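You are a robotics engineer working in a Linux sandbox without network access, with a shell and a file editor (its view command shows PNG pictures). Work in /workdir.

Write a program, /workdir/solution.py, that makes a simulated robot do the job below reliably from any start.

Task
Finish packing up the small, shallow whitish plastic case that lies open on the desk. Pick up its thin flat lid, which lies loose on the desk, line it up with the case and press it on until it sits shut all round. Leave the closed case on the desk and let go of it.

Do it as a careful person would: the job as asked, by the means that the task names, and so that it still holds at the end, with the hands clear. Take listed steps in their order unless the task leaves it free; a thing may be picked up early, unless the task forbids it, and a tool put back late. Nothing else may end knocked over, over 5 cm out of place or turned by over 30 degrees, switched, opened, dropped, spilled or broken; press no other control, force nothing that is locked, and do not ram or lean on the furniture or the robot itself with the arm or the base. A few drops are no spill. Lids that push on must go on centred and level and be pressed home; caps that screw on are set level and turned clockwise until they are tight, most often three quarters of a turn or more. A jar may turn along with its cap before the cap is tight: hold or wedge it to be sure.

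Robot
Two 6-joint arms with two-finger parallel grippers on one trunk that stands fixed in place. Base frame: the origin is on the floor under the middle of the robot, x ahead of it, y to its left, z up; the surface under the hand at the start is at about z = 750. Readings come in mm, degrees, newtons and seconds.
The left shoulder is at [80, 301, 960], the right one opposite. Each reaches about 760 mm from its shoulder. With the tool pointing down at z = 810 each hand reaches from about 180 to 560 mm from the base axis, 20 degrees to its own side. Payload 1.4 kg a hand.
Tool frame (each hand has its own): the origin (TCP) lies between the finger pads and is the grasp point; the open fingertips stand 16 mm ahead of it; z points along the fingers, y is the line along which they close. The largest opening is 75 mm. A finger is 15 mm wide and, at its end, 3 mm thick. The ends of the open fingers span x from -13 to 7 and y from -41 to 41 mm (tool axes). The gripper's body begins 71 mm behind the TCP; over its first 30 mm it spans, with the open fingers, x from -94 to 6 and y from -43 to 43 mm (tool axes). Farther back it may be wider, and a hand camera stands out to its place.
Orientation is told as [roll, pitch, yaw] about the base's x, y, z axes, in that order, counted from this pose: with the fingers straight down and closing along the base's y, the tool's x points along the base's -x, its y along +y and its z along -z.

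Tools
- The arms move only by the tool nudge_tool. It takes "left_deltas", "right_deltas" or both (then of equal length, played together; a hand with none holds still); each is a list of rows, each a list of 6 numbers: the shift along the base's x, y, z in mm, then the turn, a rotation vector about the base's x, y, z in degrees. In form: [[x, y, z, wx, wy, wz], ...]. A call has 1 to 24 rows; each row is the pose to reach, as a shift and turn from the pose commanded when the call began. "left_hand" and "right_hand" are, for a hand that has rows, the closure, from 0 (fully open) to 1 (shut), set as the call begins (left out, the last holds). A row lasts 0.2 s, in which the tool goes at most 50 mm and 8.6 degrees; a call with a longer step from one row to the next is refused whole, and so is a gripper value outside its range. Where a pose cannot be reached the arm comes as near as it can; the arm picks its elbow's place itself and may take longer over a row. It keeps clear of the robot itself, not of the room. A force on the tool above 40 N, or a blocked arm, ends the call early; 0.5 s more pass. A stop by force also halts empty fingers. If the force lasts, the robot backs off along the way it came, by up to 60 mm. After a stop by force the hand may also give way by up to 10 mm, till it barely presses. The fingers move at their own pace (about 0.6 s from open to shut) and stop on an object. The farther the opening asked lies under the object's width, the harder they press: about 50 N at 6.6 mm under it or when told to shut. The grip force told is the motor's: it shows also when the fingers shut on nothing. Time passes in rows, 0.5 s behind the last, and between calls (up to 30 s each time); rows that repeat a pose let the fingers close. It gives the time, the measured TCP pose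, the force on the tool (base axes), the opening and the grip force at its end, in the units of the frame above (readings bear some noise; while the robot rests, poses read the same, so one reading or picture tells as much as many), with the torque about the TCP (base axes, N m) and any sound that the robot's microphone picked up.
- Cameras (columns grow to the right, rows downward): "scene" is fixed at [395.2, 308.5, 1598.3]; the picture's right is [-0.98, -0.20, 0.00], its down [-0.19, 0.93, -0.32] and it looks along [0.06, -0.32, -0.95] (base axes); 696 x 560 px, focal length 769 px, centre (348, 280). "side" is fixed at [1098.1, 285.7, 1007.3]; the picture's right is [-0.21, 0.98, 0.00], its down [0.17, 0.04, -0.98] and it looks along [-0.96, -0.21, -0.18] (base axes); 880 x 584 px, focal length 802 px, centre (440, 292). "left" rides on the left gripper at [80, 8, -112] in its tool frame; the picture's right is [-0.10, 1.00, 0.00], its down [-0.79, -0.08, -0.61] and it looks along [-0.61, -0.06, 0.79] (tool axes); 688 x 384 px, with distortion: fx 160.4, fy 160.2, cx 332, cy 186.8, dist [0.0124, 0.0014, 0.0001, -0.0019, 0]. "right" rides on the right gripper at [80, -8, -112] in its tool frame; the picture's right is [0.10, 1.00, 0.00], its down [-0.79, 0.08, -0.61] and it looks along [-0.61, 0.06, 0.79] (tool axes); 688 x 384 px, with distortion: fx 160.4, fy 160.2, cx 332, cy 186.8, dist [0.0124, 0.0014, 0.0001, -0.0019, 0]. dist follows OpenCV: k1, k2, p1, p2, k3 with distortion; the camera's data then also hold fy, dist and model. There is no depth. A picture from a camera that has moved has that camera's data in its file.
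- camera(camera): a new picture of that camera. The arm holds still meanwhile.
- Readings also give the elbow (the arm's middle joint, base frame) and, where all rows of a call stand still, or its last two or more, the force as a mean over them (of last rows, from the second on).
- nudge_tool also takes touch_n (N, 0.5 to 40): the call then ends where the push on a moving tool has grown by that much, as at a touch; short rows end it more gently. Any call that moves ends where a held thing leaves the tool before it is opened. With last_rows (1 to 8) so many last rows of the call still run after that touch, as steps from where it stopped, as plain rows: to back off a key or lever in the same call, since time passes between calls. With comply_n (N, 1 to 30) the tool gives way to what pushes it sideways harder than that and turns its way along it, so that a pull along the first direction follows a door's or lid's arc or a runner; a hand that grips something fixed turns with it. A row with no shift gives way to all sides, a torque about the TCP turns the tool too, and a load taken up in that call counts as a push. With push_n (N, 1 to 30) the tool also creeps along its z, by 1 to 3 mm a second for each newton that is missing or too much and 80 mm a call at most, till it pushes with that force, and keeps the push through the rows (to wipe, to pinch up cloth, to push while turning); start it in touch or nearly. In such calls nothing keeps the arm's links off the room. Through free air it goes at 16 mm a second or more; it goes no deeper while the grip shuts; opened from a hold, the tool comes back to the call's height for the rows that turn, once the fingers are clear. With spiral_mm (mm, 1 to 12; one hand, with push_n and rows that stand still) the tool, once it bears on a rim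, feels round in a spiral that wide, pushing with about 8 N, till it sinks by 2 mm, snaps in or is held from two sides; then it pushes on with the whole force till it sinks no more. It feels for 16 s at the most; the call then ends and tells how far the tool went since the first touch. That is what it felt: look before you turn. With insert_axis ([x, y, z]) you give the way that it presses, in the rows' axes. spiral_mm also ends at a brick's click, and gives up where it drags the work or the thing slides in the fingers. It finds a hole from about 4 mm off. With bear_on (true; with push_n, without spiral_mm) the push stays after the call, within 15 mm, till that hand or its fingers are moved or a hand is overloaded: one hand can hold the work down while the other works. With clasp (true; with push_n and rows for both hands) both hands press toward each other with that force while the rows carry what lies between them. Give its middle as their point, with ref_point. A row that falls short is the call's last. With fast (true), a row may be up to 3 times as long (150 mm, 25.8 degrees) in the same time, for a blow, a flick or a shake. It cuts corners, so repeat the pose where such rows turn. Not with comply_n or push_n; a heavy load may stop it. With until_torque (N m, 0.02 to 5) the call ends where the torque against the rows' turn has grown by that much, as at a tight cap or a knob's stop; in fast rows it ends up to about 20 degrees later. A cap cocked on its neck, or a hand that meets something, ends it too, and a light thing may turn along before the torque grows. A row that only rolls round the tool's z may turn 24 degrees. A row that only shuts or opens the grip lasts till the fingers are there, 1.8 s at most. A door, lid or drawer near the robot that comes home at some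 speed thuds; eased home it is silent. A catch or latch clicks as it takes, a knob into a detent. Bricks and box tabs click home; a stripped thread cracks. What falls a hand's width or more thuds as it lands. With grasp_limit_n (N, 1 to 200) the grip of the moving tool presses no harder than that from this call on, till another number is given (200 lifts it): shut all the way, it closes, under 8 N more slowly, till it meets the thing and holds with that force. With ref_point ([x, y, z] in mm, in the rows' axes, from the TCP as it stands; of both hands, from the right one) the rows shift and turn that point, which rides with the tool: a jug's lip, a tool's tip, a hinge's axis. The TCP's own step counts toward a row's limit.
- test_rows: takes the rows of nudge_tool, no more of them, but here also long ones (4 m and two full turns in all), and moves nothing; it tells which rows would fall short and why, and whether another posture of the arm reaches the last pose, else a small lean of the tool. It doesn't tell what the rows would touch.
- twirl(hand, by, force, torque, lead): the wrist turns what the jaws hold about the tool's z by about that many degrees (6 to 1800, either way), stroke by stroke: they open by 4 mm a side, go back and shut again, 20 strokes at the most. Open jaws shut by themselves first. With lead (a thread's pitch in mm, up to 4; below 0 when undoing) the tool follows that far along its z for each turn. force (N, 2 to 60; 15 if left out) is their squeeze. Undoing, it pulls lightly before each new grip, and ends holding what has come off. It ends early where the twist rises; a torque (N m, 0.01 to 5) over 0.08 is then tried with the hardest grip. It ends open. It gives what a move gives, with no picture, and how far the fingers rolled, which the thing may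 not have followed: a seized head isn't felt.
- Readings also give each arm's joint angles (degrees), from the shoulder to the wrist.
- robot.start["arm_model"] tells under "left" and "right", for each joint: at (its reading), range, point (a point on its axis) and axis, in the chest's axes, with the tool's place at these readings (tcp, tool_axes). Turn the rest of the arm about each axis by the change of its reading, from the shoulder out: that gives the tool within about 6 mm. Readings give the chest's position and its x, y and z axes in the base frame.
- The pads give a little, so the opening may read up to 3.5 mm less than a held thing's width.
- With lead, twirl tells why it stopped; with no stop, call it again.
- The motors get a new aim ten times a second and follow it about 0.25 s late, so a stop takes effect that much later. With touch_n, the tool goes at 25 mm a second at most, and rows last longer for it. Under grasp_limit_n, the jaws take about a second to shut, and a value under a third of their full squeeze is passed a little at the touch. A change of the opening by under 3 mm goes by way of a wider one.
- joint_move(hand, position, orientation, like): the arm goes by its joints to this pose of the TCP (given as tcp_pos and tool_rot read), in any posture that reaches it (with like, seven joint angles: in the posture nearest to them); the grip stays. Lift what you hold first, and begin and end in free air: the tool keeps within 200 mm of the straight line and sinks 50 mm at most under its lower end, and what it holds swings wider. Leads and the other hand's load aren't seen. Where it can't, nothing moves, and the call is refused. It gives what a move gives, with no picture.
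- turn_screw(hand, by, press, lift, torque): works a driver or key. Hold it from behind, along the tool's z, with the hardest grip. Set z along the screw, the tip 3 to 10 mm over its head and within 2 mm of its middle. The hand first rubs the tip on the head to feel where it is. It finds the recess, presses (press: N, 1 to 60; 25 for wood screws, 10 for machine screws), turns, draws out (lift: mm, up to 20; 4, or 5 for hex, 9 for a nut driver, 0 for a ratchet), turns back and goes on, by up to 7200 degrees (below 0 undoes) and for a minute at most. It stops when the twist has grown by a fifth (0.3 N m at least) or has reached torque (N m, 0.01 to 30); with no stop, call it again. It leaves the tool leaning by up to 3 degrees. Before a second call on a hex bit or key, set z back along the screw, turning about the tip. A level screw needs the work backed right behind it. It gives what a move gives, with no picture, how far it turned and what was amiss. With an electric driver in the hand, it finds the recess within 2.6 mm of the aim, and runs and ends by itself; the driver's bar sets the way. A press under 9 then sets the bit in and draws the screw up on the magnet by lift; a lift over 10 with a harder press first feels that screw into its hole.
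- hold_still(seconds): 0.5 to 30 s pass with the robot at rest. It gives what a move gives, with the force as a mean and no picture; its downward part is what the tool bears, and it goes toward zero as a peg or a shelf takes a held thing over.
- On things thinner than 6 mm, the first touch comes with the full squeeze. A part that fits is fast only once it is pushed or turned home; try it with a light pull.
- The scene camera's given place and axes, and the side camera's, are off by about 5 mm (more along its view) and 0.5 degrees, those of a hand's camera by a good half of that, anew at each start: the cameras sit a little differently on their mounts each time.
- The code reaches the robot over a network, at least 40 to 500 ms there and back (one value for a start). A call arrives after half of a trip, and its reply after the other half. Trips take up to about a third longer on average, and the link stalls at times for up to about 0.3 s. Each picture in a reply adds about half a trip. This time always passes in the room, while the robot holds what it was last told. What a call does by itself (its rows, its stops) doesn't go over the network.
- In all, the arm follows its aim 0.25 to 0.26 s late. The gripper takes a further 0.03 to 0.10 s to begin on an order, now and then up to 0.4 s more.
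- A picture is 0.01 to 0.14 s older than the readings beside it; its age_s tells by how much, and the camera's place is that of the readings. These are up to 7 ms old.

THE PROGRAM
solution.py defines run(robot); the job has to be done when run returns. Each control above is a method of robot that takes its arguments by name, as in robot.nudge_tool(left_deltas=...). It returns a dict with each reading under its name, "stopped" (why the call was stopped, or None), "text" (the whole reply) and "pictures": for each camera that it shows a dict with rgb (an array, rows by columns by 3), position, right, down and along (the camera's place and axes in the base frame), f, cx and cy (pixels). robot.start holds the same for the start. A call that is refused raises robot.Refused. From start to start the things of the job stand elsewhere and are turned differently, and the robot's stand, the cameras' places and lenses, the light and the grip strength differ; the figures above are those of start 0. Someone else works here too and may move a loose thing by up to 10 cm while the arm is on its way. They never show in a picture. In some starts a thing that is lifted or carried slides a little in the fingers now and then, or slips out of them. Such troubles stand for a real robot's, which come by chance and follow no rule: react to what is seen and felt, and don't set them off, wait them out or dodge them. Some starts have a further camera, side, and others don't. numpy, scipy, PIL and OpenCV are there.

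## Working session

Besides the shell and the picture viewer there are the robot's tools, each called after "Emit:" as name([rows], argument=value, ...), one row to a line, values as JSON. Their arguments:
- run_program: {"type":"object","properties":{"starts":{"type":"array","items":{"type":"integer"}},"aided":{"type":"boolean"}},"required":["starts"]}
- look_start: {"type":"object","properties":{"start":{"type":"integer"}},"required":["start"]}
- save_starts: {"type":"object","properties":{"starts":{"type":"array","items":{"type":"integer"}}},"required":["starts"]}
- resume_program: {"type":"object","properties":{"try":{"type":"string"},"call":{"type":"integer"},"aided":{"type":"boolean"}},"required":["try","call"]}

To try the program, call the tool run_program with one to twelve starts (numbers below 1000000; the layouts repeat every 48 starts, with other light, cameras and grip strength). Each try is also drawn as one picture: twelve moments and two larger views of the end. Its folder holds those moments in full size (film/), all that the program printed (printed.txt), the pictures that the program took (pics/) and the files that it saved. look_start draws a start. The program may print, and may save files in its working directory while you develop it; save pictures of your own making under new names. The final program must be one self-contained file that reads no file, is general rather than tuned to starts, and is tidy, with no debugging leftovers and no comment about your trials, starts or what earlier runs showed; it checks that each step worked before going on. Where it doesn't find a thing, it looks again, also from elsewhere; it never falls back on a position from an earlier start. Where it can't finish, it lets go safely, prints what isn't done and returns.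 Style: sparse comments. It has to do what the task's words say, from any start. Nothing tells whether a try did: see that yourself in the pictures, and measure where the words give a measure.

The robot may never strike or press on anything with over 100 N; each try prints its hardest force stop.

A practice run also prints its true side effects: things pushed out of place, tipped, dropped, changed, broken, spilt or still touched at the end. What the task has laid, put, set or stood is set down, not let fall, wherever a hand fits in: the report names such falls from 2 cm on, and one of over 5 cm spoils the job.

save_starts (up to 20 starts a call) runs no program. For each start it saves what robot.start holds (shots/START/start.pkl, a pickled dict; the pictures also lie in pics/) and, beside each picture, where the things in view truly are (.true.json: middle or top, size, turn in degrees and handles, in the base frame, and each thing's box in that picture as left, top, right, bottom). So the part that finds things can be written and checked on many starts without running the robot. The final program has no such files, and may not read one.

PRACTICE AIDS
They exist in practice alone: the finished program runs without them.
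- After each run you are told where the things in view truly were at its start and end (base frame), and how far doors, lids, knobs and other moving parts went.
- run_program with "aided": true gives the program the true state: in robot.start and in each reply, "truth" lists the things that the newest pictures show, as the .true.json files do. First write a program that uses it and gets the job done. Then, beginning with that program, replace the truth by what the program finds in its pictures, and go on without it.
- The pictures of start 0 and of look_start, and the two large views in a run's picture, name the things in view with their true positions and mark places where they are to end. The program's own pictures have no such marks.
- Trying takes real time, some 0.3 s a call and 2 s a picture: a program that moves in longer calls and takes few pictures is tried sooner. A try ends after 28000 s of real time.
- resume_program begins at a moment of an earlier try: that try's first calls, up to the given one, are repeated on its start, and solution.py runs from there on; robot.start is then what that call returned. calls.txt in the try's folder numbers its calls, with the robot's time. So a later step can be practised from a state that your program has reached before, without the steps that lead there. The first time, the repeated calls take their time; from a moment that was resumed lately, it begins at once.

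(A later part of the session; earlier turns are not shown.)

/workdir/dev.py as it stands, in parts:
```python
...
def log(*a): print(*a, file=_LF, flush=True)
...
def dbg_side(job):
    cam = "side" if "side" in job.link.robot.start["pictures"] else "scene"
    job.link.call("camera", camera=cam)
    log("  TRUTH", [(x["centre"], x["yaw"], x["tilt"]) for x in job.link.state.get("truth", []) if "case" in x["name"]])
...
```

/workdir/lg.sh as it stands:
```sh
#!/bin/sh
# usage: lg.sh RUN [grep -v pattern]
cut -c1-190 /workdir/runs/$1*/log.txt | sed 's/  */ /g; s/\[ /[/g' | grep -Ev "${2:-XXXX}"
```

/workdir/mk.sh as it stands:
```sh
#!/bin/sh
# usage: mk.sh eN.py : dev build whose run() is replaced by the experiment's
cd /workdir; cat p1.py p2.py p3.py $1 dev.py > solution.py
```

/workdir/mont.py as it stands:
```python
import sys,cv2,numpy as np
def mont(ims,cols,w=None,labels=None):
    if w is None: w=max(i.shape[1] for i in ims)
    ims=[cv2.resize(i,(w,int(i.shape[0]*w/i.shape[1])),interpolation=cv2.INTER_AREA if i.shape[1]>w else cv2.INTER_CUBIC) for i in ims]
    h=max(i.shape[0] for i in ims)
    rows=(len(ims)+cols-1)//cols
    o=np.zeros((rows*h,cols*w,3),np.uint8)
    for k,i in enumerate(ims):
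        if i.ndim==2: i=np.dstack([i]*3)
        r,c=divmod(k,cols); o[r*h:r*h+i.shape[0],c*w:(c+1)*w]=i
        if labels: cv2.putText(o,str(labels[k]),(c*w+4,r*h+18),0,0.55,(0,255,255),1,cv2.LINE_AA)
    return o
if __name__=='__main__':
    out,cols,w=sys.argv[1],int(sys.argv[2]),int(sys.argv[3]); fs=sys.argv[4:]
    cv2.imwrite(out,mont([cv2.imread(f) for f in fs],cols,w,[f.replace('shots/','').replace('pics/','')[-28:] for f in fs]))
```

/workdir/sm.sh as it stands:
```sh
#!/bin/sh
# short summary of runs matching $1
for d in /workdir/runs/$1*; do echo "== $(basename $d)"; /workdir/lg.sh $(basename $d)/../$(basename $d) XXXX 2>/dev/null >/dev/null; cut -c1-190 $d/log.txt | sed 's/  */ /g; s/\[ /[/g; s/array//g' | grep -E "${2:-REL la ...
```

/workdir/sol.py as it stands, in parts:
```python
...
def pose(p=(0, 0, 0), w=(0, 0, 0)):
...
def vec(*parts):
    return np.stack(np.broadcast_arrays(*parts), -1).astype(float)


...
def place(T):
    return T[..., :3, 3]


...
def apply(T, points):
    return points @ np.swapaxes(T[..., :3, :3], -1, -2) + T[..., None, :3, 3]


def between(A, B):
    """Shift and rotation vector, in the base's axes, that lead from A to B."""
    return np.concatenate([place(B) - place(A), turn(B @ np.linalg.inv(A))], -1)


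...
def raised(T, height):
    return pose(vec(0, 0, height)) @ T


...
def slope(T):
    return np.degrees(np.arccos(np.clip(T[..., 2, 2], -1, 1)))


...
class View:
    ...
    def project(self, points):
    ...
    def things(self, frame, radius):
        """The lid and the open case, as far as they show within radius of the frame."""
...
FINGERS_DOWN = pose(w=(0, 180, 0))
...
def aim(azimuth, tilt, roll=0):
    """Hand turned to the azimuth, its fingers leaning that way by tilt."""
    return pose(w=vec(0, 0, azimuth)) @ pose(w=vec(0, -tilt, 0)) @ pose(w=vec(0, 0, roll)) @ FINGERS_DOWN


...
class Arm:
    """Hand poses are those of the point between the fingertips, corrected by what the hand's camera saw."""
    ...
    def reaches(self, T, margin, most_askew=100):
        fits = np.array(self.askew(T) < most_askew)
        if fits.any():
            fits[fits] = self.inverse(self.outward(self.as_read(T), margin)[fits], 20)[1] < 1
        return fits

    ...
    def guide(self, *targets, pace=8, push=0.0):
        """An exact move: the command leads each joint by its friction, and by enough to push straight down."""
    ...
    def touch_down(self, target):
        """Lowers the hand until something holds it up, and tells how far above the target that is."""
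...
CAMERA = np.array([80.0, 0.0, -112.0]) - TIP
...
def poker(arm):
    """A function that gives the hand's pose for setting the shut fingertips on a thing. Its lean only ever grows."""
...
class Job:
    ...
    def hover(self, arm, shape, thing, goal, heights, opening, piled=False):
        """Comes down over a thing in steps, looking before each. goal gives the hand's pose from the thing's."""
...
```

Emit:
run_program(starts=[12,13,68,34,32,1,7,29,0,3,6,8], aided=true)

```text
start 12: the program ran to its end; ended at 121 s after 52 calls; force stops 0; side effects: none; picture: runs/030_start12/film.png
truly, at the start (base frame, mm): small plastic case middle [605.0, -10.0, 756.0], turned 153.0 degrees; plastic case lid middle [438.0, -14.0, 752.0], turned -135.0 degrees; pen middle [537.0, -184.0, 755.0], turned -65.0 degrees; stubby screwdriver middle [594.0, -113.0, 766.0], turned -25.0 degrees; right control key middle [673.0, -241.0, 775.0], slid to -0.0 (shut 0.0, open 4.0); menu key middle [688.0, -222.0, 775.0], slid to -0.0 (shut 0.0, open 4.0); computer mouse middle [615.0, -361.0, 769.0], turned -129.0 degrees; function key middle [703.0, -203.0, 775.0], slid to -0.0 (shut 0.0, open 4.0); right shift key middle [697.0, -241.0, 776.0], slid to -0.0 (shut 0.0, open 4.0)
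truly, at the end (base frame, mm): small plastic case middle [443.0, -104.0, 756.0], turned -175.0 degrees; kitchen scale middle [248.0, -559.0, 759.0], turned -135.0 degrees; kitchen scale tare button middle [148.0, -537.0, 769.0], slid to -0.0 (shut 0.0, open 2.0); dock power button middle [454.0, -609.0, 802.0], slid to -0.0 (shut 0.0, open 2.0); cereal bowl middle [495.0, -509.0, 784.0], turned -135.0 degrees; drive dock middle [446.0, -658.0, 776.0], turned -135.0 degrees; computer mouse middle [615.0, -361.0, 769.0], turned -129.0 degrees; pen middle [537.0, -184.0, 755.0], turned -65.0 degrees; plastic case lid middle [443.0, -104.0, 763.0], turned -176.0 degrees; sponge middle [682.0, -470.0, 766.0]
truly, parts that move: right control key slides from 0 (shut) to 4 (open) mm: -0 at the start, -0 to -0 on the way, -0 at the end; menu key slides from 0 (shut) to 4 (open) mm: -0 at the start, -0 to -0 on the way, -0 at the end; function key slides from 0 (shut) to 4 (open) mm: -0 at the start, -0 to -0 on the way, -0 at the end; right shift key slides from 0 (shut) to 4 (open) mm: -0 at the start, -0 to -0 on the way, -0 at the end; dock power button slides from 0 (shut) to 2 (open) mm: -0 at the start, -0 to -0 on the way, -0 at the end; dock copy button slides from 0 (shut) to 2 (open) mm: -0 at the start, -0 to -0 on the way, -0 at the end; space key slides from 0 (shut) to 4 (open) mm: -0 at the start, -0 to -0 on the way, -0 at the end; left alt key slides from 0 (shut) to 4 (open) mm: -0 at the start, -0 to -0 on the way, -0 at the end
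The case is shut.

start 13: the program ran to its end; ended at 120 s after 66 calls; force stops 0; side effects: none; picture: runs/030_start13/film.png
truly, at the start (base frame, mm): small plastic case middle [663.0, -60.0, 756.0], turned 10.0 degrees; plastic case lid middle [509.0, -85.0, 752.0], turned -135.0 degrees; pen middle [608.0, -255.0, 755.0], turned -65.0 degrees; stubby screwdriver middle [665.0, -184.0, 766.0], turned -25.0 degrees
truly, at the end (base frame, mm): small plastic case middle [506.0, -168.0, 756.0], turned 15.0 degrees; kitchen scale tare button middle [218.0, -607.0, 769.0], slid to -0.0 (shut 0.0, open 2.0); kitchen scale middle [318.0, -629.0, 759.0], turned -135.0 degrees; cereal bowl middle [566.0, -580.0, 784.0], turned -135.0 degrees; dock power button middle [525.0, -680.0, 802.0], slid to -0.0 (shut 0.0, open 2.0); dock copy button middle [468.0, -737.0, 802.0], slid to -0.0 (shut 0.0, open 2.0); plastic case lid middle [506.0, -168.0, 763.0], turned -165.0 degrees; drive dock middle [516.0, -728.0, 776.0], turned -135.0 degrees; pen middle [608.0, -255.0, 755.0], turned -65.0 degrees; computer mouse middle [686.0, -431.0, 769.0], turned -129.0 degrees
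truly, parts that move: kitchen scale tare button slides from 0 (shut) to 2 (open) mm: -0 at the start, -0 to -0 on the way, -0 at the end; dock power button slides from 0 (shut) to 2 (open) mm: -0 at the start, -0 to -0 on the way, -0 at the end; dock copy button slides from 0 (shut) to 2 (open) mm: -0 at the start, -0 to -0 on the way, -0 at the end; space key slides from 0 (shut) to 4 (open) mm: -0 at the start, -0 to -0 on the way, -0 at the end; right alt key slides from 0 (shut) to 4 (open) mm: -0 at the start, -0 to -0 on the way, -0 at the end; function key slides from 0 (shut) to 4 (open) mm: -0 at the start, -0 to -0 on the way, -0 at the end; menu key slides from 0 (shut) to 4 (open) mm: -0 at the start, -0 to -0 on the way, -0 at the end; left alt key slides from 0 (shut) to 4 (open) mm: -0 at the start, -0 to -0 on the way, -0 at the end
The case is shut.

start 68: the program ran to its end; ended at 148 s after 66 calls; force stops 0; side effects: none; picture: runs/030_start68/film.png
truly, at the start (base frame, mm): small plastic case middle [680.0, -76.0, 756.0], turned -135.0 degrees; plastic case lid middle [474.0, -120.0, 752.0], turned -135.0 degrees; pen middle [573.0, -290.0, 755.0], turned -65.0 degrees; stubby screwdriver middle [629.0, -219.0, 766.0], turned -25.0 degrees
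truly, at the end (base frame, mm): small plastic case middle [467.0, -210.0, 756.0], turned -167.0 degrees; kitchen scale tare button middle [183.0, -643.0, 769.0], slid to -0.0 (shut 0.0, open 2.0); kitchen scale middle [283.0, -665.0, 759.0], turned -135.0 degrees; cereal bowl middle [530.0, -615.0, 784.0], turned -135.0 degrees; plastic case lid middle [467.0, -210.0, 763.0], turned -167.0 degrees; dock copy button middle [433.0, -772.0, 802.0], slid to -0.0 (shut 0.0, open 2.0); pen middle [573.0, -290.0, 755.0], turned -65.0 degrees; drive dock middle [481.0, -764.0, 776.0], turned -135.0 degrees; computer mouse middle [651.0, -467.0, 769.0], turned -129.0 degrees
truly, parts that move: kitchen scale tare button slides from 0 (shut) to 2 (open) mm: -0 at the start, -0 to -0 on the way, -0 at the end; dock power button slides from 0 (shut) to 2 (open) mm: -0 at the start, -0 to -0 on the way, -0 at the end; dock copy button slides from 0 (shut) to 2 (open) mm: -0 at the start, -0 to -0 on the way, -0 at the end; left alt key slides from 0 (shut) to 4 (open) mm: -0 at the start, -0 to -0 on the way, -0 at the end; space key slides from 0 (shut) to 4 (open) mm: -0 at the start, -0 to -0 on the way, -0 at the end; c key slides from 0 (shut) to 4 (open) mm: -0 at the start, -0 to -0 on the way, -0 at the end; x key slides from 0 (shut) to 4 (open) mm: -0 at the start, -0 to -0 on the way, -0 at the end; v key slides from 0 (shut) to 4 (open) mm: -0 at the start, -0 to -0 on the way, -0 at the end
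The case is shut.

start 34: the program ran to its end; ended at 215 s after 111 calls; force stops 0; side effects: none; picture: runs/030_start34/film.png
truly, at the start (base frame, mm): small plastic case middle [714.0, 37.0, 756.0], turned -141.0 degrees; plastic case lid middle [509.0, -14.0, 752.0], turned -135.0 degrees; pen middle [608.0, -184.0, 755.0], turned -65.0 degrees
truly, at the end (base frame, mm): small plastic case middle [528.0, -109.0, 756.0], turned -135.0 degrees; kitchen scale tare button middle [219.0, -537.0, 769.0], slid to -0.0 (shut 0.0, open 2.0); kitchen scale middle [318.0, -559.0, 759.0], turned -135.0 degrees; cereal bowl middle [566.0, -509.0, 784.0], turned -135.0 degrees; drive dock middle [516.0, -658.0, 776.0], turned -135.0 degrees
truly, parts that move: kitchen scale tare button slides from 0 (shut) to 2 (open) mm: -0 at the start, -0 to -0 on the way, -0 at the end; dock copy button slides from 0 (shut) to 2 (open) mm: -0 at the start, -0 to -0 on the way, -0 at the end; dock power button slides from 0 (shut) to 2 (open) mm: -0 at the start, -0 to -0 on the way, -0 at the end; left alt key slides from 0 (shut) to 4 (open) mm: -0 at the start, -0 to -0 on the way, -0 at the end; system key slides from 0 (shut) to 4 (open) mm: -0 at the start, -0 to -0 on the way, -0 at the end; space key slides from 0 (shut) to 4 (open) mm: -0 at the start, -0 to -0 on the way, -0 at the end; left control key slides from 0 (shut) to 4 (open) mm: -0 at the start, -0 to -0 on the way, -0 at the end; x key slides from 0 (shut) to 4 (open) mm: -0 at the start, -0 to -0 on the way, -0 at the end
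The case is shut.

start 32: the program ran to its end; ended at 104 s after 51 calls; force stops 0; side effects: none; picture: runs/030_start32/film.png
truly, at the start (base frame, mm): small plastic case middle [629.0, -3.0, 756.0], turned 78.0 degrees; plastic case lid middle [474.0, -49.0, 752.0], turned -135.0 degrees; pen middle [573.0, -219.0, 755.0], turned -65.0 degrees; stubby screwdriver middle [629.0, -148.0, 766.0], turned -25.0 degrees
truly, at the end (base frame, mm): small plastic case middle [473.0, -133.0, 756.0], turned 22.0 degrees; kitchen scale middle [283.0, -594.0, 759.0], turned -135.0 degrees; kitchen scale tare button middle [183.0, -572.0, 769.0], slid to -0.0 (shut 0.0, open 2.0); cereal bowl middle [530.0, -544.0, 784.0], turned -135.0 degrees; drive dock middle [481.0, -693.0, 776.0], turned -135.0 degrees; plastic case lid middle [473.0, -133.0, 763.0], turned -158.0 degrees; computer mouse middle [651.0, -396.0, 769.0], turned -129.0 degrees; pen middle [573.0, -219.0, 755.0], turned -65.0 degrees
truly, parts that move: kitchen scale tare button slides from 0 (shut) to 2 (open) mm: -0 at the start, -0 to -0 on the way, -0 at the end; dock power button slides from 0 (shut) to 2 (open) mm: -0 at the start, -0 to -0 on the way, -0 at the end; dock copy button slides from 0 (shut) to 2 (open) mm: -0 at the start, -0 to -0 on the way, -0 at the end; space key slides from 0 (shut) to 4 (open) mm: -0 at the start, -0 to -0 on the way, -0 at the end; left alt key slides from 0 (shut) to 4 (open) mm: -0 at the start, -0 to -0 on the way, -0 at the end; system key slides from 0 (shut) to 4 (open) mm: -0 at the start, -0 to -0 on the way, -0 at the end; right alt key slides from 0 (shut) to 4 (open) mm: -0 at the start, -0 to -0 on the way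, -0 at the end; left control key slides from 0 (shut) to 4 (open) mm: -0 at the start, -0 to -0 on the way, -0 at the end
The case is shut.

start 1: the program ran to its end; ended at 179 s after 90 calls; force stops 0; side effects: none; picture: runs/030_start1/film.png
truly, at the start (base frame, mm): small plastic case middle [684.0, 20.0, 756.0], turned -49.0 degrees; plastic case lid middle [438.0, -85.0, 752.0], turned -135.0 degrees; pen middle [537.0, -255.0, 755.0], turned -65.0 degrees; stubby screwdriver middle [594.0, -184.0, 766.0], turned -25.0 degrees; right control key middle [673.0, -312.0, 775.0], slid to -0.0 (shut 0.0, open 4.0); menu key middle [688.0, -293.0, 775.0], slid to -0.0 (shut 0.0, open 4.0); function key middle [703.0, -274.0, 775.0], slid to -0.0 (shut 0.0, open 4.0); computer mouse middle [615.0, -431.0, 769.0], turned -129.0 degrees; right shift key middle [697.0, -312.0, 776.0], slid to -0.0 (shut 0.0, open 4.0); right alt key middle [717.0, -255.0, 775.0], slid to -0.0 (shut 0.0, open 4.0); slash key middle [719.0, -284.0, 775.0], slid to -0.0 (shut 0.0, open 4.0); enter key middle [709.0, -328.0, 776.0], slid to -0.0 (shut 0.0, open 4.0); full stop key middle [731.0, -269.0, 775.0], slid to -0.0 (shut 0.0, open 4.0); quote key middle [728.0, -303.0, 776.0], slid to -0.0 (shut 0.0, open 4.0); comma key middle [742.0, -254.0, 775.0], slid to -0.0 (shut 0.0, open 4.0); semicolon key middle [740.0, -288.0, 776.0], slid to -0.0 (shut 0.0, open 4.0)
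truly, at the end (base frame, mm): small plastic case middle [521.0, -27.0, 756.0], turned 0.0 degrees; kitchen scale middle [247.0, -629.0, 759.0], turned -135.0 degrees; kitchen scale tare button middle [148.0, -607.0, 769.0], slid to -0.0 (shut 0.0, open 2.0); cereal bowl middle [495.0, -580.0, 784.0], turned -135.0 degrees; dock copy button middle [397.0, -737.0, 802.0], slid to -0.0 (shut 0.0, open 2.0); drive dock middle [445.0, -728.0, 776.0], turned -135.0 degrees; computer mouse middle [615.0, -431.0, 769.0], turned -129.0 degrees; pen middle [537.0, -255.0, 755.0], turned -65.0 degrees
truly, parts that move: right control key slides from 0 (shut) to 4 (open) mm: -0 at the start, -0 to -0 on the way, -0 at the end; menu key slides from 0 (shut) to 4 (open) mm: -0 at the start, -0 to -0 on the way, -0 at the end; function key slides from 0 (shut) to 4 (open) mm: -0 at the start, -0 to -0 on the way, -0 at the end; right shift key slides from 0 (shut) to 4 (open) mm: -0 at the start, -0 to -0 on the way, -0 at the end; right alt key slides from 0 (shut) to 4 (open) mm: -0 at the start, -0 to -0 on the way, -0 at the end; slash key slides from 0 (shut) to 4 (open) mm: -0 at the start, -0 to -0 on the way, -0 at the end; enter key slides from 0 (shut) to 4 (open) mm: -0 at the start, -0 to -0 on the way, -0 at the end; full stop key slides from 0 (shut) to 4 (open) mm: -0 at the start, -0 to -0 on the way, -0 at the end
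Setback: the case is not where it was.
The case is shut.

start 7: the program ran to its end; ended at 1196 s after 532 calls; force stops 0; side effects: card box tipped; card box was pushed out of place; key right shift was pressed out of turn; picture: runs/030_start7/film.png
truly, at the start (base frame, mm): small plastic case middle [718.0, 52.0, 756.0], turned 66.0 degrees; plastic case lid middle [474.0, -49.0, 752.0], turned -135.0 degrees; pen middle [573.0, -219.0, 755.0], turned -65.0 degrees; stubby screwdriver middle [629.0, -148.0, 766.0], turned -25.0 degrees; computer mouse middle [651.0, -396.0, 769.0], turned -129.0 degrees; right control key middle [709.0, -276.0, 775.0], slid to -0.0 (shut 0.0, open 4.0); menu key middle [723.0, -258.0, 775.0], slid to -0.0 (shut 0.0, open 4.0); function key middle [738.0, -239.0, 775.0], slid to -0.0 (shut 0.0, open 4.0); right shift key middle [732.0, -277.0, 776.0], slid to -0.0 (shut 0.0, open 4.0); cereal bowl middle [530.0, -544.0, 784.0], turned -135.0 degrees; right alt key middle [752.0, -220.0, 775.0], slid to -0.0 (shut 0.0, open 4.0); enter key middle [744.0, -292.0, 776.0], slid to -0.0 (shut 0.0, open 4.0)
truly, at the end (base frame, mm): small plastic case middle [671.0, 69.0, 767.0], turned 68.0 degrees; kitchen scale tare button middle [183.0, -572.0, 769.0], slid to -0.0 (shut 0.0, open 2.0); kitchen scale middle [283.0, -594.0, 759.0], turned -135.0 degrees; cereal bowl middle [530.0, -544.0, 784.0], turned -135.0 degrees; drive dock middle [481.0, -693.0, 776.0], turned -135.0 degrees; computer mouse middle [651.0, -396.0, 769.0], turned -129.0 degrees
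truly, parts that move: right control key slides from 0 (shut) to 4 (open) mm: -0 at the start, -0 to -0 on the way, -0 at the end; menu key slides from 0 (shut) to 4 (open) mm: -0 at the start, -0 to -0 on the way, -0 at the end; function key slides from 0 (shut) to 4 (open) mm: -0 at the start, -0 to -0 on the way, -0 at the end; right shift key slides from 0 (shut) to 4 (open) mm: -0 at the start, -0 to 1.1 on the way, -0 at the end; right alt key slides from 0 (shut) to 4 (open) mm: -0 at the start, -0 to -0 on the way, -0 at the end; enter key slides from 0 (shut) to 4 (open) mm: -0 at the start, -0 to -0 on the way, -0 at the end; kitchen scale tare button slides from 0 (shut) to 2 (open) mm: -0 at the start, -0 to -0 on the way, -0 at the end; dock power button slides from 0 (shut) to 2 (open) mm: -0 at the start, -0 to -0 on the way, -0 at the end
Setback: the case is not where it was.
Setback: the case is not where it was.
Setback: the case is not where it was.
Setback: the case is not where it was.
Setback: the case is not where it was.
Setback: the case is not where it was.
Setback: the case is not where it was.
Setback: the case is not where it was.
Setback: the case is not where it was.
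Setback: the case is not where it was.
Not done: the lid is not pressed onto the case.

start 29: the program ran to its end; ended at 911 s after 531 calls; force stops 0; side effects: card box tipped; card box was pushed out of place; picture: runs/030_start29/film.png
truly, at the start (base frame, mm): small plastic case middle [735.0, 58.0, 756.0], turned -106.0 degrees; plastic case lid middle [509.0, -14.0, 752.0], turned -135.0 degrees; pen middle [608.0, -184.0, 755.0], turned -65.0 degrees; stubby screwdriver middle [665.0, -113.0, 766.0], turned -25.0 degrees; computer mouse middle [686.0, -361.0, 769.0], turned -129.0 degrees; right control key middle [744.0, -241.0, 775.0], slid to -0.0 (shut 0.0, open 4.0); menu key middle [759.0, -222.0, 775.0], slid to -0.0 (shut 0.0, open 4.0); cereal bowl middle [566.0, -509.0, 784.0], turned -135.0 degrees; kitchen scale tare button middle [218.0, -537.0, 769.0], slid to -0.0 (shut 0.0, open 2.0); kitchen scale middle [318.0, -559.0, 759.0], turned -135.0 degrees; function key middle [773.0, -203.0, 775.0], slid to -0.0 (shut 0.0, open 4.0); right shift key middle [768.0, -241.0, 776.0], slid to -0.0 (shut 0.0, open 4.0)
truly, at the end (base frame, mm): small plastic case middle [705.0, 67.0, 767.0], turned -106.0 degrees; kitchen scale tare button middle [218.0, -537.0, 769.0], slid to -0.0 (shut 0.0, open 2.0); kitchen scale middle [318.0, -559.0, 759.0], turned -135.0 degrees; dock copy button middle [468.0, -666.0, 802.0], slid to -0.0 (shut 0.0, open 2.0); cereal bowl middle [566.0, -509.0, 784.0], turned -135.0 degrees; drive dock middle [516.0, -658.0, 776.0], turned -135.0 degrees
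truly, parts that move: right control key slides from 0 (shut) to 4 (open) mm: -0 at the start, -0 to -0 on the way, -0 at the end; menu key slides from 0 (shut) to 4 (open) mm: -0 at the start, -0 to -0 on the way, -0 at the end; kitchen scale tare button slides from 0 (shut) to 2 (open) mm: -0 at the start, -0 to -0 on the way, -0 at the end; function key slides from 0 (shut) to 4 (open) mm: -0 at the start, -0 to -0 on the way, -0 at the end; right shift key slides from 0 (shut) to 4 (open) mm: -0 at the start, -0 to -0 on the way, -0 at the end; dock copy button slides from 0 (shut) to 2 (open) mm: -0 at the start, -0 to -0 on the way, -0 at the end; dock power button slides from 0 (shut) to 2 (open) mm: -0 at the start, -0 to -0 on the way, -0 at the end; system key slides from 0 (shut) to 4 (open) mm: -0 at the start, -0 to -0 on the way, -0 at the end
Setback: the lid or the case is not in sight.
Setback: the lid or the case is not in sight.
Setback: the lid or the case is not in sight.
Setback: the lid or the case is not in sight.
Setback: the lid or the case is not in sight.
Setback: the lid or the case is not in sight.
Setback: the lid or the case is not in sight.
Setback: the lid or the case is not in sight.
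Setback: the lid or the case is not in sight.
Setback: the lid or the case is not in sight.
Setback: the lid or the case is not in sight.
Setback: the lid or the case is not in sight.
Setback: the lid or the case is not in sight.
Not done: the lid is not pressed onto the case.

start 0: the program ran to its end; ended at 92 s after 50 calls; force stops 0; side effects: none; picture: runs/030_start0/film.png
truly, at the start (base frame, mm): small plastic case middle [579.0, 220.0, 756.0], turned 57.0 degrees; plastic case lid middle [509.0, -14.0, 752.0], turned -135.0 degrees; pen middle [608.0, -184.0, 755.0], turned -65.0 degrees; stubby screwdriver middle [665.0, -113.0, 766.0], turned -25.0 degrees
truly, at the end (base frame, mm): small plastic case middle [441.0, 37.0, 756.0], turned 40.0 degrees; kitchen scale tare button middle [219.0, -537.0, 769.0], slid to -0.0 (shut 0.0, open 2.0); kitchen scale middle [318.0, -559.0, 759.0], turned -135.0 degrees; cereal bowl middle [566.0, -509.0, 784.0], turned -135.0 degrees; drive dock middle [516.0, -658.0, 776.0], turned -135.0 degrees
truly, parts that move: dock copy button slides from 0 (shut) to 2 (open) mm: -0 at the start, -0 to -0 on the way, -0 at the end; dock power button slides from 0 (shut) to 2 (open) mm: -0 at the start, -0 to -0 on the way, -0 at the end; system key slides from 0 (shut) to 4 (open) mm: -0 at the start, -0 to -0 on the way, -0 at the end; left alt key slides from 0 (shut) to 4 (open) mm: -0 at the start, -0 to -0 on the way, -0 at the end; left shift key slides from 0 (shut) to 4 (open) mm: -0 at the start, -0 to -0 on the way, -0 at the end; space key slides from 0 (shut) to 4 (open) mm: -0 at the start, -0 to -0 on the way, -0 at the end; x key slides from 0 (shut) to 4 (open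) mm: -0 at the start, -0 to -0 on the way, -0 at the end; c key slides from 0 (shut) to 4 (open) mm: -0 at the start, -0 to -0 on the way, -0 at the end
The case is shut.

start 3: the program ran to its end; ended at 103 s after 51 calls; force stops 0; side effects: none; picture: runs/030_start3/film.png
truly, at the start (base frame, mm): small plastic case middle [610.0, 42.0, 756.0], turned -137.0 degrees; plastic case lid middle [474.0, -49.0, 752.0], turned -135.0 degrees; pen middle [573.0, -219.0, 755.0], turned -65.0 degrees; stubby screwdriver middle [629.0, -148.0, 766.0], turned -25.0 degrees
truly, at the end (base frame, mm): small plastic case middle [397.0, -9.0, 756.0], turned -141.0 degrees; kitchen scale middle [283.0, -594.0, 759.0], turned -135.0 degrees; kitchen scale tare button middle [183.0, -572.0, 769.0], slid to -0.0 (shut 0.0, open 2.0); cereal bowl middle [530.0, -544.0, 784.0], turned -135.0 degrees; drive dock middle [481.0, -693.0, 776.0], turned -135.0 degrees; computer mouse middle [651.0, -396.0, 769.0], turned -129.0 degrees; pen middle [573.0, -219.0, 755.0], turned -65.0 degrees
truly, parts that move: kitchen scale tare button slides from 0 (shut) to 2 (open) mm: -0 at the start, -0 to -0 on the way, -0 at the end; dock power button slides from 0 (shut) to 2 (open) mm: -0 at the start, -0 to -0 on the way, -0 at the end; dock copy button slides from 0 (shut) to 2 (open) mm: -0 at the start, -0 to -0 on the way, -0 at the end; left alt key slides from 0 (shut) to 4 (open) mm: -0 at the start, -0 to -0 on the way, -0 at the end; system key slides from 0 (shut) to 4 (open) mm: -0 at the start, -0 to -0 on the way, -0 at the end; space key slides from 0 (shut) to 4 (open) mm: -0 at the start, -0 to -0 on the way, -0 at the end; left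 control key slides from 0 (shut) to 4 (open) mm: -0 at the start, -0 to -0 on the way, -0 at the end; x key slides from 0 (shut) to 4 (open) mm: -0 at the start, -0 to -0 on the way, -0 at the end
The case is shut.

start 6: the program ran to its end; ended at 127 s after 58 calls; force stops 0; side effects: none; picture: runs/030_start6/film.png
truly, at the start (base frame, mm): small plastic case middle [589.0, 171.0, 756.0], turned 151.0 degrees; plastic case lid middle [474.0, -49.0, 752.0], turned -135.0 degrees; pen middle [573.0, -219.0, 755.0], turned -65.0 degrees; stubby screwdriver middle [629.0, -148.0, 766.0], turned -25.0 degrees
truly, at the end (base frame, mm): small plastic case middle [407.0, 13.0, 756.0], turned -157.0 degrees; kitchen scale middle [283.0, -594.0, 759.0], turned -135.0 degrees; kitchen scale tare button middle [183.0, -572.0, 769.0], slid to -0.0 (shut 0.0, open 2.0); cereal bowl middle [530.0, -544.0, 784.0], turned -135.0 degrees; dock power button middle [489.0, -645.0, 802.0], slid to -0.0 (shut 0.0, open 2.0); dock copy button middle [433.0, -701.0, 802.0], slid to -0.0 (shut 0.0, open 2.0); drive dock middle [481.0, -693.0, 776.0], turned -135.0 degrees; computer mouse middle [651.0, -396.0, 769.0], turned -129.0 degrees; pen middle [573.0, -219.0, 755.0], turned -65.0 degrees
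truly, parts that move: dock power button slides from 0 (shut) to 2 (open) mm: -0 at the start, -0 to -0 on the way, -0 at the end; dock copy button slides from 0 (shut) to 2 (open) mm: -0 at the start, -0 to -0 on the way, -0 at the end; left control key slides from 0 (shut) to 4 (open) mm: -0 at the start, -0 to -0 on the way, -0 at the end; system key slides from 0 (shut) to 4 (open) mm: -0 at the start, -0 to -0 on the way, -0 at the end; left alt key slides from 0 (shut) to 4 (open) mm: -0 at the start, -0 to -0 on the way, -0 at the end; left shift key slides from 0 (shut) to 4 (open) mm: -0 at the start, -0 to -0 on the way, -0 at the end; z key slides from 0 (shut) to 4 (open) mm: -0 at the start, -0 to -0 on the way, -0 at the end; space key slides from 0 (shut) to 4 (open) mm: -0 at the start, -0 to -0 on the way, -0 at the end
Setback: the case is not where it was.
The case is shut.

start 8: the program ran to its end; ended at 100 s after 50 calls; force stops 0; side effects: none; picture: runs/030_start8/film.png
truly, at the start (base frame, mm): small plastic case middle [602.0, 115.0, 756.0], turned 89.0 degrees; plastic case lid middle [474.0, 21.0, 752.0], turned -135.0 degrees; pen middle [573.0, -148.0, 755.0], turned -65.0 degrees; stubby screwdriver middle [629.0, -78.0, 766.0], turned -25.0 degrees; right control key middle [709.0, -205.0, 775.0], slid to -0.0 (shut 0.0, open 4.0); menu key middle [723.0, -187.0, 775.0], slid to -0.0 (shut 0.0, open 4.0); computer mouse middle [651.0, -325.0, 769.0], turned -129.0 degrees; function key middle [738.0, -168.0, 775.0], slid to -0.0 (shut 0.0, open 4.0)
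truly, at the end (base frame, mm): small plastic case middle [389.0, 63.0, 756.0], turned 44.0 degrees; kitchen scale middle [283.0, -523.0, 759.0], turned -135.0 degrees; kitchen scale tare button middle [183.0, -501.0, 769.0], slid to -0.0 (shut 0.0, open 2.0); dock power button middle [489.0, -574.0, 802.0], slid to -0.0 (shut 0.0, open 2.0); cereal bowl middle [530.0, -474.0, 784.0], turned -135.0 degrees; drive dock middle [481.0, -622.0, 776.0], turned -135.0 degrees; computer mouse middle [651.0, -325.0, 769.0], turned -129.0 degrees; plastic case lid middle [389.0, 63.0, 763.0], turned -135.0 degrees
truly, parts that move: right control key slides from 0 (shut) to 4 (open) mm: -0 at the start, -0 to -0 on the way, -0 at the end; menu key slides from 0 (shut) to 4 (open) mm: -0 at the start, -0 to -0 on the way, -0 at the end; function key slides from 0 (shut) to 4 (open) mm: -0 at the start, -0 to -0 on the way, -0 at the end; dock power button slides from 0 (shut) to 2 (open) mm: -0 at the start, -0 to -0 on the way, -0 at the end; left alt key slides from 0 (shut) to 4 (open) mm: -0 at the start, -0 to -0 on the way, -0 at the end; system key slides from 0 (shut) to 4 (open) mm: -0 at the start, -0 to -0 on the way, -0 at the end; space key slides from 0 (shut) to 4 (open) mm: -0 at the start, -0 to -0 on the way, -0 at the end; left control key slides from 0 (shut) to 4 (open) mm: -0 at the start, -0 to -0 on the way, -0 at the end
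The case is shut.
```

```bash
cd /workdir && for s in 7 29; do echo "=== $s"; ./lg.sh 030_start$s | grep -E "survey|drag|down|TRUTH|SETB|search|off " | head -22 | cut -c1-140; done; for s in 34 1 68; do ./sm.sh 030_start$s 'drag| down|TRUTH|relocate|high' | cut -c1-130; done; python3 - <<'EOF'
import pickle,cv2,numpy as np
from mont import mont
from sol import *
ims=[];lab=[]
for r in ('030_start7','030_start29'):
    P=pickle.load(open(f'runs/{r}/pics.pkl','rb'))
    n=0
    for k,(i,cam,st) in enumerate(P[:14]):
        t={x['name']:x for x in st.get('truth',[])}
        if cam in('side','scene') and 0<i and n<4 and 'small plastic case' in t:
            p=st['pictures'][cam];u,v=View(p).project(np.array(t['small plastic case']['centre'])).astype(int);R=70
            ims.append(p['rgb'][max(0,v-R):v+R,max(0,u-R):u+R,::-1]);lab.append(f'{r[-2:]}:{i}');n+=1
cv2.imwrite('v/c.png',mont(ims,4,330,lab))
EOF
```

```text
=== 7
survey {'lid': array([478. , -43.3, 755. , 45. ]), 'case': array([723.5, 57.6, 762. , 65. ])}
drag case
 off [-8.4 -11.3 -61.6 -1.2 -2.2 -0.9] level 2
 off [1.4 -1.8 -32.4 -0.5 -1.5 0.1] level 1
 off [1.8 -1.4 -20.3 0. -0.3 -0. ] level 0
 down [2.7 -0.9 0.6 -0.3 -0.7 0. ]
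 TRUTH [([720.0, 52.0, 756.0], 66.0, 0)]
 TRUTH [([671.0, 69.0, 767.0], 68.0, 90), ([474.0, -49.0, 752.0], -135.0, 0)]
survey {'lid': array([478. , -43.3, 755. , 45. ])}
search {'case': array([725.7, -271.9, 762. , 47. ]), 'lid': array([478. , -43.3, 755. , 45. ])}
drag case
 off [17.1 18.5 -84.3 -21.8 -1.5 19.8] level 2
 off [9.9 -0.3 -83.6 4.3 -2.7 -0.1] level 2
 off [-9.7 -3.1 -24.9 -3.2 -0.2 -0.2] level 1
 off [3. 6.2 -29.6 -0.3 -1.5 0.5] level 0
 off [-9.3 -28.9 -15.3 1. 2.8 -2.4] level 0
 off [-9.4 -9.5 -15. -2.7 -1.1 -0.7] level 0
 off [1.9 0.7 -22.1 -0.9 -2.5 -0.1] level 0
 down [2.3 0.3 -0.3 0.1 -0.6 -0.2]
 TRUTH [([671.0, 69.0, 767.0], 68.0, 90)]
 TRUTH [([671.0, 69.0, 767.0], 68.0, 90)]
survey {'lid': array([478. , -43.3, 755. , 45. ])}
=== 29
survey {'lid': array([512.6, -8.7, 755. , 45. ]), 'case': array([739.8, 68.1, 762. , 75. ])}
drag case
 off [-2.2 -20.3 -86.5 -19.3 4.7 9. ] level 2
 off [-5.1 2. -84.7 0.5 1.9 0. ] level 2
 off [-0.5 0.9 -44.3 0. -0.1 -0. ] level 1
 off [1.8 0.8 -18.3 -0.3 -0.7 0.1] level 0
 down [4.2 -1.6 4.6 -0.7 -1.3 -0.2]
 TRUTH [([738.0, 57.0, 756.0], -106.0, 0), ([509.0, -14.0, 752.0], -135.0, 0)]
 TRUTH [([705.0, 67.0, 767.0], -106.0, 90), ([509.0, -14.0, 752.0], -135.0, 0)]
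survey {'lid': array([512.6, -8.7, 755. , 45. ])}
search {'lid': array([512.6, -8.7, 755. , 45. ])}
SETBACK the lid or the case is not in sight
survey {'lid': array([512.6, -8.7, 755. , 45. ])}
search {'lid': array([512.6, -8.7, 755. , 45. ])}
SETBACK the lid or the case is not in sight
survey {'lid': array([512.6, -8.7, 755. , 45. ])}
search {'lid': array([512.6, -8.7, 755. , 45. ])}
SETBACK the lid or the case is not in sight
survey {'lid': array([512.6, -8.7, 755. , 45. ])}
search {'lid': array([512.6, -8.7, 755. , 45. ])}
SETBACK the lid or the case is not in sight
survey {'lid': array([512.6, -8.7, 755. , 45. ])}
== 030_start34
drag case
 down [3. -3.6 5.1 -0.4 -1.4 -0.6]
 TRUTH [([716.0, 35.0, 756.0], -141.0, 0), ([509.0, -14.0, 752.0], -135.0, 0)]
 TRUTH [([665.0, 51.0, 756.0], -139.0, 0), ([509.0, -14.0, 752.0], -135.0, 0)]
drag case
 down [4.1 -2.4 3.6 -0.4 -1.1 0.1]
 TRUTH [([666.0, 51.0, 756.0], -140.0, 0), ([509.0, -14.0, 752.0], -135.0, 0)]
 TRUTH [([623.0, 60.0, 756.0], -138.0, 0), ([509.0, -14.0, 752.0], -135.0, 0)]
relocate case left [3. 42. -3.] [540. -105. 762.] 42.10046820535701
 down [1.2 -0.2 -8.4 0.2 -0.2 0.1] tilt 42.0
 down [-0.6 -0. -0.4 0.3 0.3 0.1] tilt 18.0
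== 030_start1
drag case
 down [2.7 -0.1 0.2 -0.3 -0.7 -0. ]
 TRUTH [([686.0, 20.0, 756.0], -48.0, 0)]
 TRUTH [([651.0, 38.0, 756.0], -43.0, 0), ([438.0, -85.0, 752.0], -135.0, 0)]
relocate case left [2. 39. -3.] [435. 0. 762.] 178.67471932194164
 down [0.8 1. -13.3 -0. -0.3 0.2] tilt 41.0
 down [-0.4 0.9 -2.8 0.1 -0.1 0.3] tilt 6.0
 down [-0.7 0.1 -3.2 -0.1 0.3 0.3] tilt 20.0
== 030_start12
relocate case left [2. 36. -0.] [435. -105. 762.] -172.54732143682043
 down [-0.8 -0.5 -14. -0.1 0.2 -0.1] tilt 36.0
 high way
 down [-2.6 -0.8 -9.6 -0.4 0.4 0. ] tilt 6.0
== 030_start13
relocate case right [0. 42. -6.] [495. -180. 762.] 15.413295466829336
 down [-0.9 0.8 -6.7 -0.1 -0.1 0.3] tilt 42.0
 down [-1.9 -2.7 -1.4 -0.5 0.6 -0.2] tilt 6.0
== 030_start68
drag case
 down [4.5 1.6 3.8 0.4 -1. 0.1]
 TRUTH [([680.0, -75.0, 756.0], -135.0, 0), ([474.0, -120.0, 752.0], -135.0, 0)]
 TRUTH [([659.0, -105.0, 756.0], -135.0, 0), ([474.0, -120.0, 752.0], -135.0, 0)]
relocate case right [0. 45. -9.] [480. -210. 762.] 12.10779938225459
 down [0.9 -1.3 -7.8 0. 0.1 -0.1] tilt 45.0
 high way
 down [-0.6 -0.6 1.3 -0.3 0.3 -0.2] tilt 6.0
```

View /workdir/v/c.png

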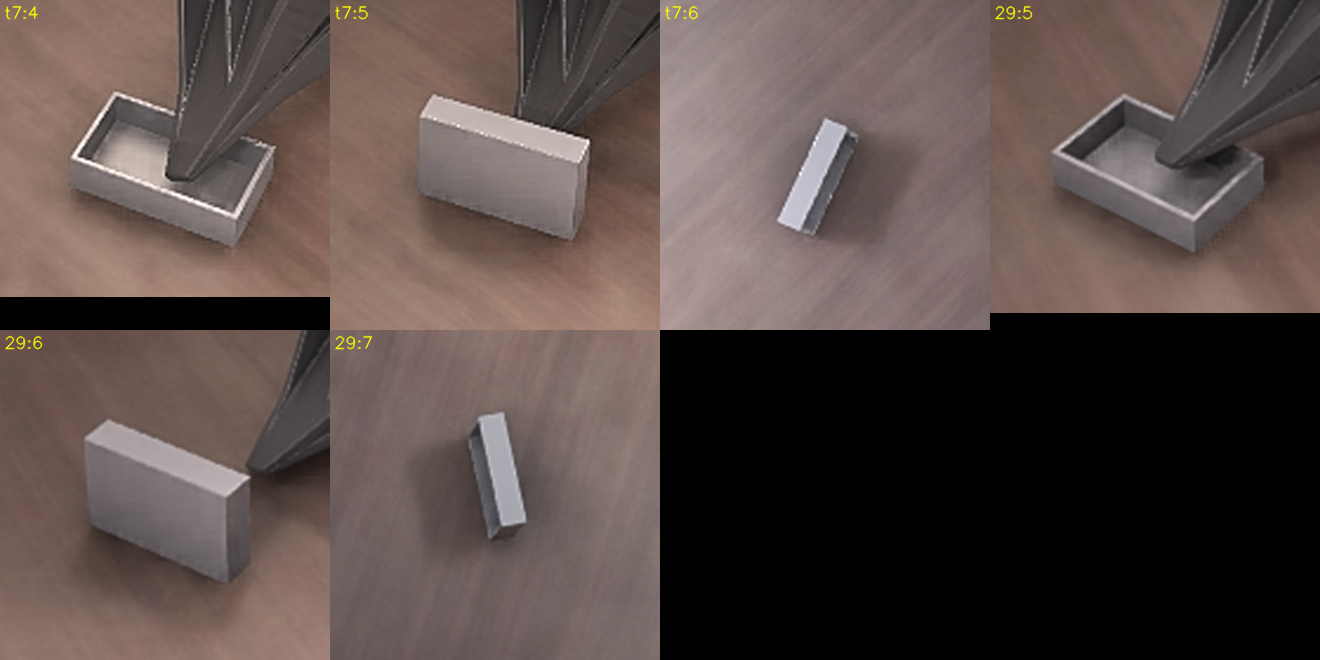

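```bash
cd /workdir && for f in runs/02[59]*/log.txt runs/030*/log.txt; do awk -v f=$f '/^drag/{d=1} d&&/ down /{print f; print p; c=5; d=0} c>0{ if($0~/TRUTH|lag/) print; c--} {p=$0}' $f; done | sed 's/  */ /g; s/, (\[[0-9.]*, [-0-9.]*, 752.0\], -135.0, 0)//' | cut -c1-110 | head -90
```

```text
runs/025_start20/log.txt
 r t24.3 [689.4 -76.3 753.4] lag [ 7.5 4.6 17.3 0.5 -1.9 -0.2] Fz 2.5 op 0.1
 TRUTH [([682.0, -75.0, 756.0], -135.0, 0)]
 r t28.9 [625.7 -98.9 760. ] lag [ 4.8 3.2 2.3 0.3 -0.9 -0.3] Fz -1.3 op 0.1
runs/025_start26/log.txt
 l t25.1 [751.7 103.6 752.2] lag [ 2.3 -1.4 11.2 0.1 -1. -0.2] Fz 1.7 op 0.2
 TRUTH [([737.0, 99.0, 756.0], 97.0, 0)]
 l t29.5 [684.6 120.8 757.4] lag [ 3.1 -4.4 0.3 -0.4 -0.7 0.2] Fz -1.8 op 0.2
runs/025_start26/log.txt
 l t56.0 [704. 113.8 752.2] lag [ 5.1 -3.2 16.1 -0.9 -1.1 -0.1] Fz 2.5 op 0.2
 TRUTH [([690.0, 114.0, 756.0], 100.0, 0)]
 l t60.5 [639. 132. 758.] lag [ 5.6 -0.9 1.5 -0.4 -1.2 -0.3] Fz -0.7 op 0.2
runs/025_start30/log.txt
 l t25.0 [704.5 73.2 754. ] lag [ 7.1 -2.5 18.1 -0.5 -1.9 -0.1] Fz 0.3 op 0.2
 TRUTH [([697.0, 83.0, 756.0], 26.0, 0)]
 l t29.6 [640.8 95.4 760.5] lag [ 5.6 -1.6 2. -0.3 -1. -0.1] Fz -0.7 op 0.2
runs/025_start30/log.txt
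 l t56.7 [663.4 88.5 753.5] lag [ 4.8 -1.4 16.2 -0.2 -1.4 -0.1] Fz 2.6 op 0.2
 TRUTH [([658.0, 97.0, 756.0], 29.0, 0)]
 l t61.3 [598.7 109.4 760.4] lag [ 5.3 -1.3 2.9 -0.2 -1.2 -0.1] Fz -0.9 op 0.2
runs/025_start31/log.txt
 l t24.5 [756.6 166.8 752.7] lag [ 5.8 -1. 16.1 0.2 -1.6 0.1] Fz 2.7 op 0.1
 TRUTH [([748.0, 170.0, 756.0], 10.0, 0)]
 l t29.0 [690. 180.1 759.3] lag [ 5.2 -2. 1.8 -0.5 -0.9 0.3] Fz -1.7 op 0.1
runs/029_start12/log.txt
 r t75.0 [668.8 -44.5 749.6] lag [ 2.9 3.6 13.4 0.4 -0.8 -0.1] Fz 3.0 op 0.1
 TRUTH [([663.0, -48.0, 756.0], 152.0, 0)]
 r t79.6 [607.3 -70.4 756.2] lag [ 5.5 3.7 2.5 0.5 -1. -0.3] Fz -1.3 op 0.1
runs/030_start1/log.txt
 l t27.2 [695.8 16.9 752.2] lag [ 2.1 -1.4 11.2 -0.1 -0.8 -0. ] Fz 3.6 op 0.0
 TRUTH [([686.0, 20.0, 756.0], -48.0, 0)]
 l t31.4 [633.7 45.1 758.7] lag [ 4.4 -3.3 1.9 -0.6 -0.9 -0. ] Fz -1.5 op 0.0
runs/030_start29/log.txt
 l t28.1 [745.7 54.9 756.6] lag [ 4.3 -3.2 15.5 -0.4 -1.4 -0.3] Fz 4.1 op 0.0
 TRUTH [([738.0, 57.0, 756.0], -106.0, 0)]
 l t32.7 [672.7 78.4 750.6] lag [ -3.8 -1.8 -11.1 0.2 1.2 0. ] Fz -2.6 op 0.0
runs/030_start34/log.txt
 l t29.1 [728.1 34.1 757.1] lag [ 5. -0.8 16.3 -0.5 -1.4 0. ] Fz 3.9 op 0.0
 TRUTH [([716.0, 35.0, 756.0], -141.0, 0)]
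 l t33.7 [663.4 59.8 762.1] lag [ 3.1 -2.7 0. -0.2 -0.7 0.2] Fz -2.7 op 0.0
runs/030_start34/log.txt
 l t61.9 [682.4 52.4 755.6] lag [ 7.5 -2. 18.8 -0.7 -1.6 -0.2] Fz 3.7 op 0.0
 TRUTH [([666.0, 51.0, 756.0], -140.0, 0)]
 l t66.6 [617. 66.1 762.3] lag [ 6.7 0.3 2.3 -0.1 -1. 0. ] Fz -1.9 op 0.0
runs/030_start68/log.txt
 r t28.4 [696.7 -75.6 755.8] lag [ 4. 2.6 14.9 0. -1.1 0.3] Fz 3.2 op 0.0
 TRUTH [([680.0, -75.0, 756.0], -135.0, 0)]
 r t33.4 [ 655.3 -128.6 761.3] lag [ 4.9 5.1 0.9 0.6 -0.9 0.2] Fz -1.3 op 0.0
runs/030_start7/log.txt
 l t29.1 [723.1 45.4 752.6] lag [ 3.1 0.5 11.9 -0.4 -0.7 -0.1] Fz 4.7 op 0.0
 TRUTH [([720.0, 52.0, 756.0], 66.0, 0)]
 l t34.2 [654. 70.6 750.7] lag [-0.3 -1.5 -6.9 -0.1 0.3 0.1] Fz -2.7 op 0.0
runs/030_start7/log.txt
 r t148.6 [ 730.3 -292.1 751.7] lag [ 5.7 -0.6 15.3 0.5 -1.3 -0.3] Fz 1.6 op 0.1
 TRUTH [([671.0, 69.0, 767.0], 68.0, 90)]
 r t153.6 [ 654.4 -295.9 747.7] lag [-2.3 -2.1 -8.4 -0.1 1.2 0.1] Fz -1.3 op 0.1
runs/030_start7/log.txt
 r t257.8 [ 693.4 -281.3 743.7] lag [-0.7 -0. 8.5 0.1 -0.3 0.2] Fz 1.9 op 0.1
 TRUTH [([671.0, 69.0, 767.0], 68.0, 90)]
 r t262.8 [ 619. -271.3 740. ] lag [-1.6 -1.1 -7.5 -0. 1.1 0.1] Fz -1.1 op 0.1
runs/030_start7/log.txt
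 l t770.0 [466.9 -51.8 748.1] lag [ 2.1 -0.7 12.3 -0.2 -0.5 -0.3] Fz 3.7 op 74.8
 l t773.2 [467.6 -52.6 748.1] lag [ 2.7 -1.6 12.3 -0.6 -0.8 -0.2] Fz 3.5 op 59.0
 l t775.2 [466.2 -51.4 775.1] lag [ -3. 3.4 -11.3 0.8 0.8 -0.3] Fz -2.4 op 59.0
 l t778.3 [502.8 42.6 776.3] lag [-3.2 -1.1 -8.7 0.3 0.8 -0.8] Fz -1.6 op 59.0
 l t779.9 [503.5 42.5 763.1] lag [ 1.7 -3.5 9. -0.5 -0.8 -0.8] Fz 1.7 op 59.0
```

```bash
cd /workdir && cat > e17.py <<'EOF'


class Stop(Exception): pass
_Job = Job
class Job(_Job):
    def drag(self, shape, arm, shift):
        poke = poker(arm)
        thing = self.hover(arm, shape, self.desk.things[shape], poke, [25, 45, 70], 0)
        floor = raised(poke(thing), shape.wall - shape.height)
        height = arm.touch_down(floor)
        log("  down", between(floor, arm.hand), "tilt", slope(floor @ FINGERS_DOWN))
        dbg_side(self)
        start = arm.hand
        for f in (0.01, 0.25, 0.5, 0.75, 1):
            arm.guide(pose(place(shift) * f) @ start, pace=5, push=6)
            dbg_side(self)
        arm.guide(raised(arm.hand, 40))
        dbg_side(self)
        raise Stop

_run0 = run
def run(robot):
    try: _run0(robot)
    except Stop: pass
EOF
./mk.sh e17.py; cat > sv.py <<'EOF'
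# sv.py RUN [n]: side crops round the case
import pickle,cv2,numpy as np,glob,sys
from mont import mont
from sol import *
ims=[];lab=[];N=int(sys.argv[2]) if len(sys.argv)>2 else 7
for d in sorted(glob.glob(f'runs/{sys.argv[1]}*')):
    P=pickle.load(open(d+'/pics.pkl','rb'));n=0
    for i,cam,st in P:
        t={x['name']:x for x in st.get('truth',[])}
        if cam=='side' and n<N and 'small plastic case' in t:
            p=st['pictures'][cam];u,v=View(p).project(np.array(t['small plastic case']['centre'])).astype(int);R=70
            im=cv2.copyMakeBorder(p['rgb'],R,R,R,R,0)[v-10:v+2*R-10,u:u+2*R,::-1]
            ims.append(im);lab.append(f'{d[-3:]}:{i}');n+=1
cv2.imwrite('v/c.png',mont(ims,N,1500//N,lab))
EOF
python3 - <<'EOF'
import pickle,types
from sol import *
d=pickle.load(open('shots/0/start.pkl','rb'));arm=Arm(types.SimpleNamespace(state=d),'left')
for tilt,roll in [(44,0),(46,0),(49,0),(50,15),(52,30),(54,40),(56,45),(60,65),(62,90),(66,90)]:
    r=np.arange(660,760.);T=pose(vec(arm.pivots[0,0]+r,arm.pivots[0,1],752))@aim(0,tilt,roll)
    ok=arm.reaches(T,0);cam=apply(T[0],CAMERA[None])[0,2]-750
    print(tilt,roll,r[ok].max(),round(cam,1))
print([s for s in range(38) if 'side' in pickle.load(open(f'shots/{s}/start.pkl','rb'))['pictures']])
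EOF
```

```text
44 0 675.0 42.0
46 0 682.0 37.0
49 0 693.0 29.4
50 15 698.0 28.8
52 30 707.0 29.6
54 40 716.0 30.8
56 45 723.0 29.6
60 65 738.0 38.6
62 90 749.0 62.1
66 90 753.0 54.1
[0, 1, 2, 3, 4, 5, 6, 7, 8, 9, 10, 11, 12, 13, 14, 15, 16, 17, 18, 19, 20, 21, 22, 23, 24, 25, 26, 27, 28, 29, 30, 31, 32, 33, 34, 35, 36, 37]
```

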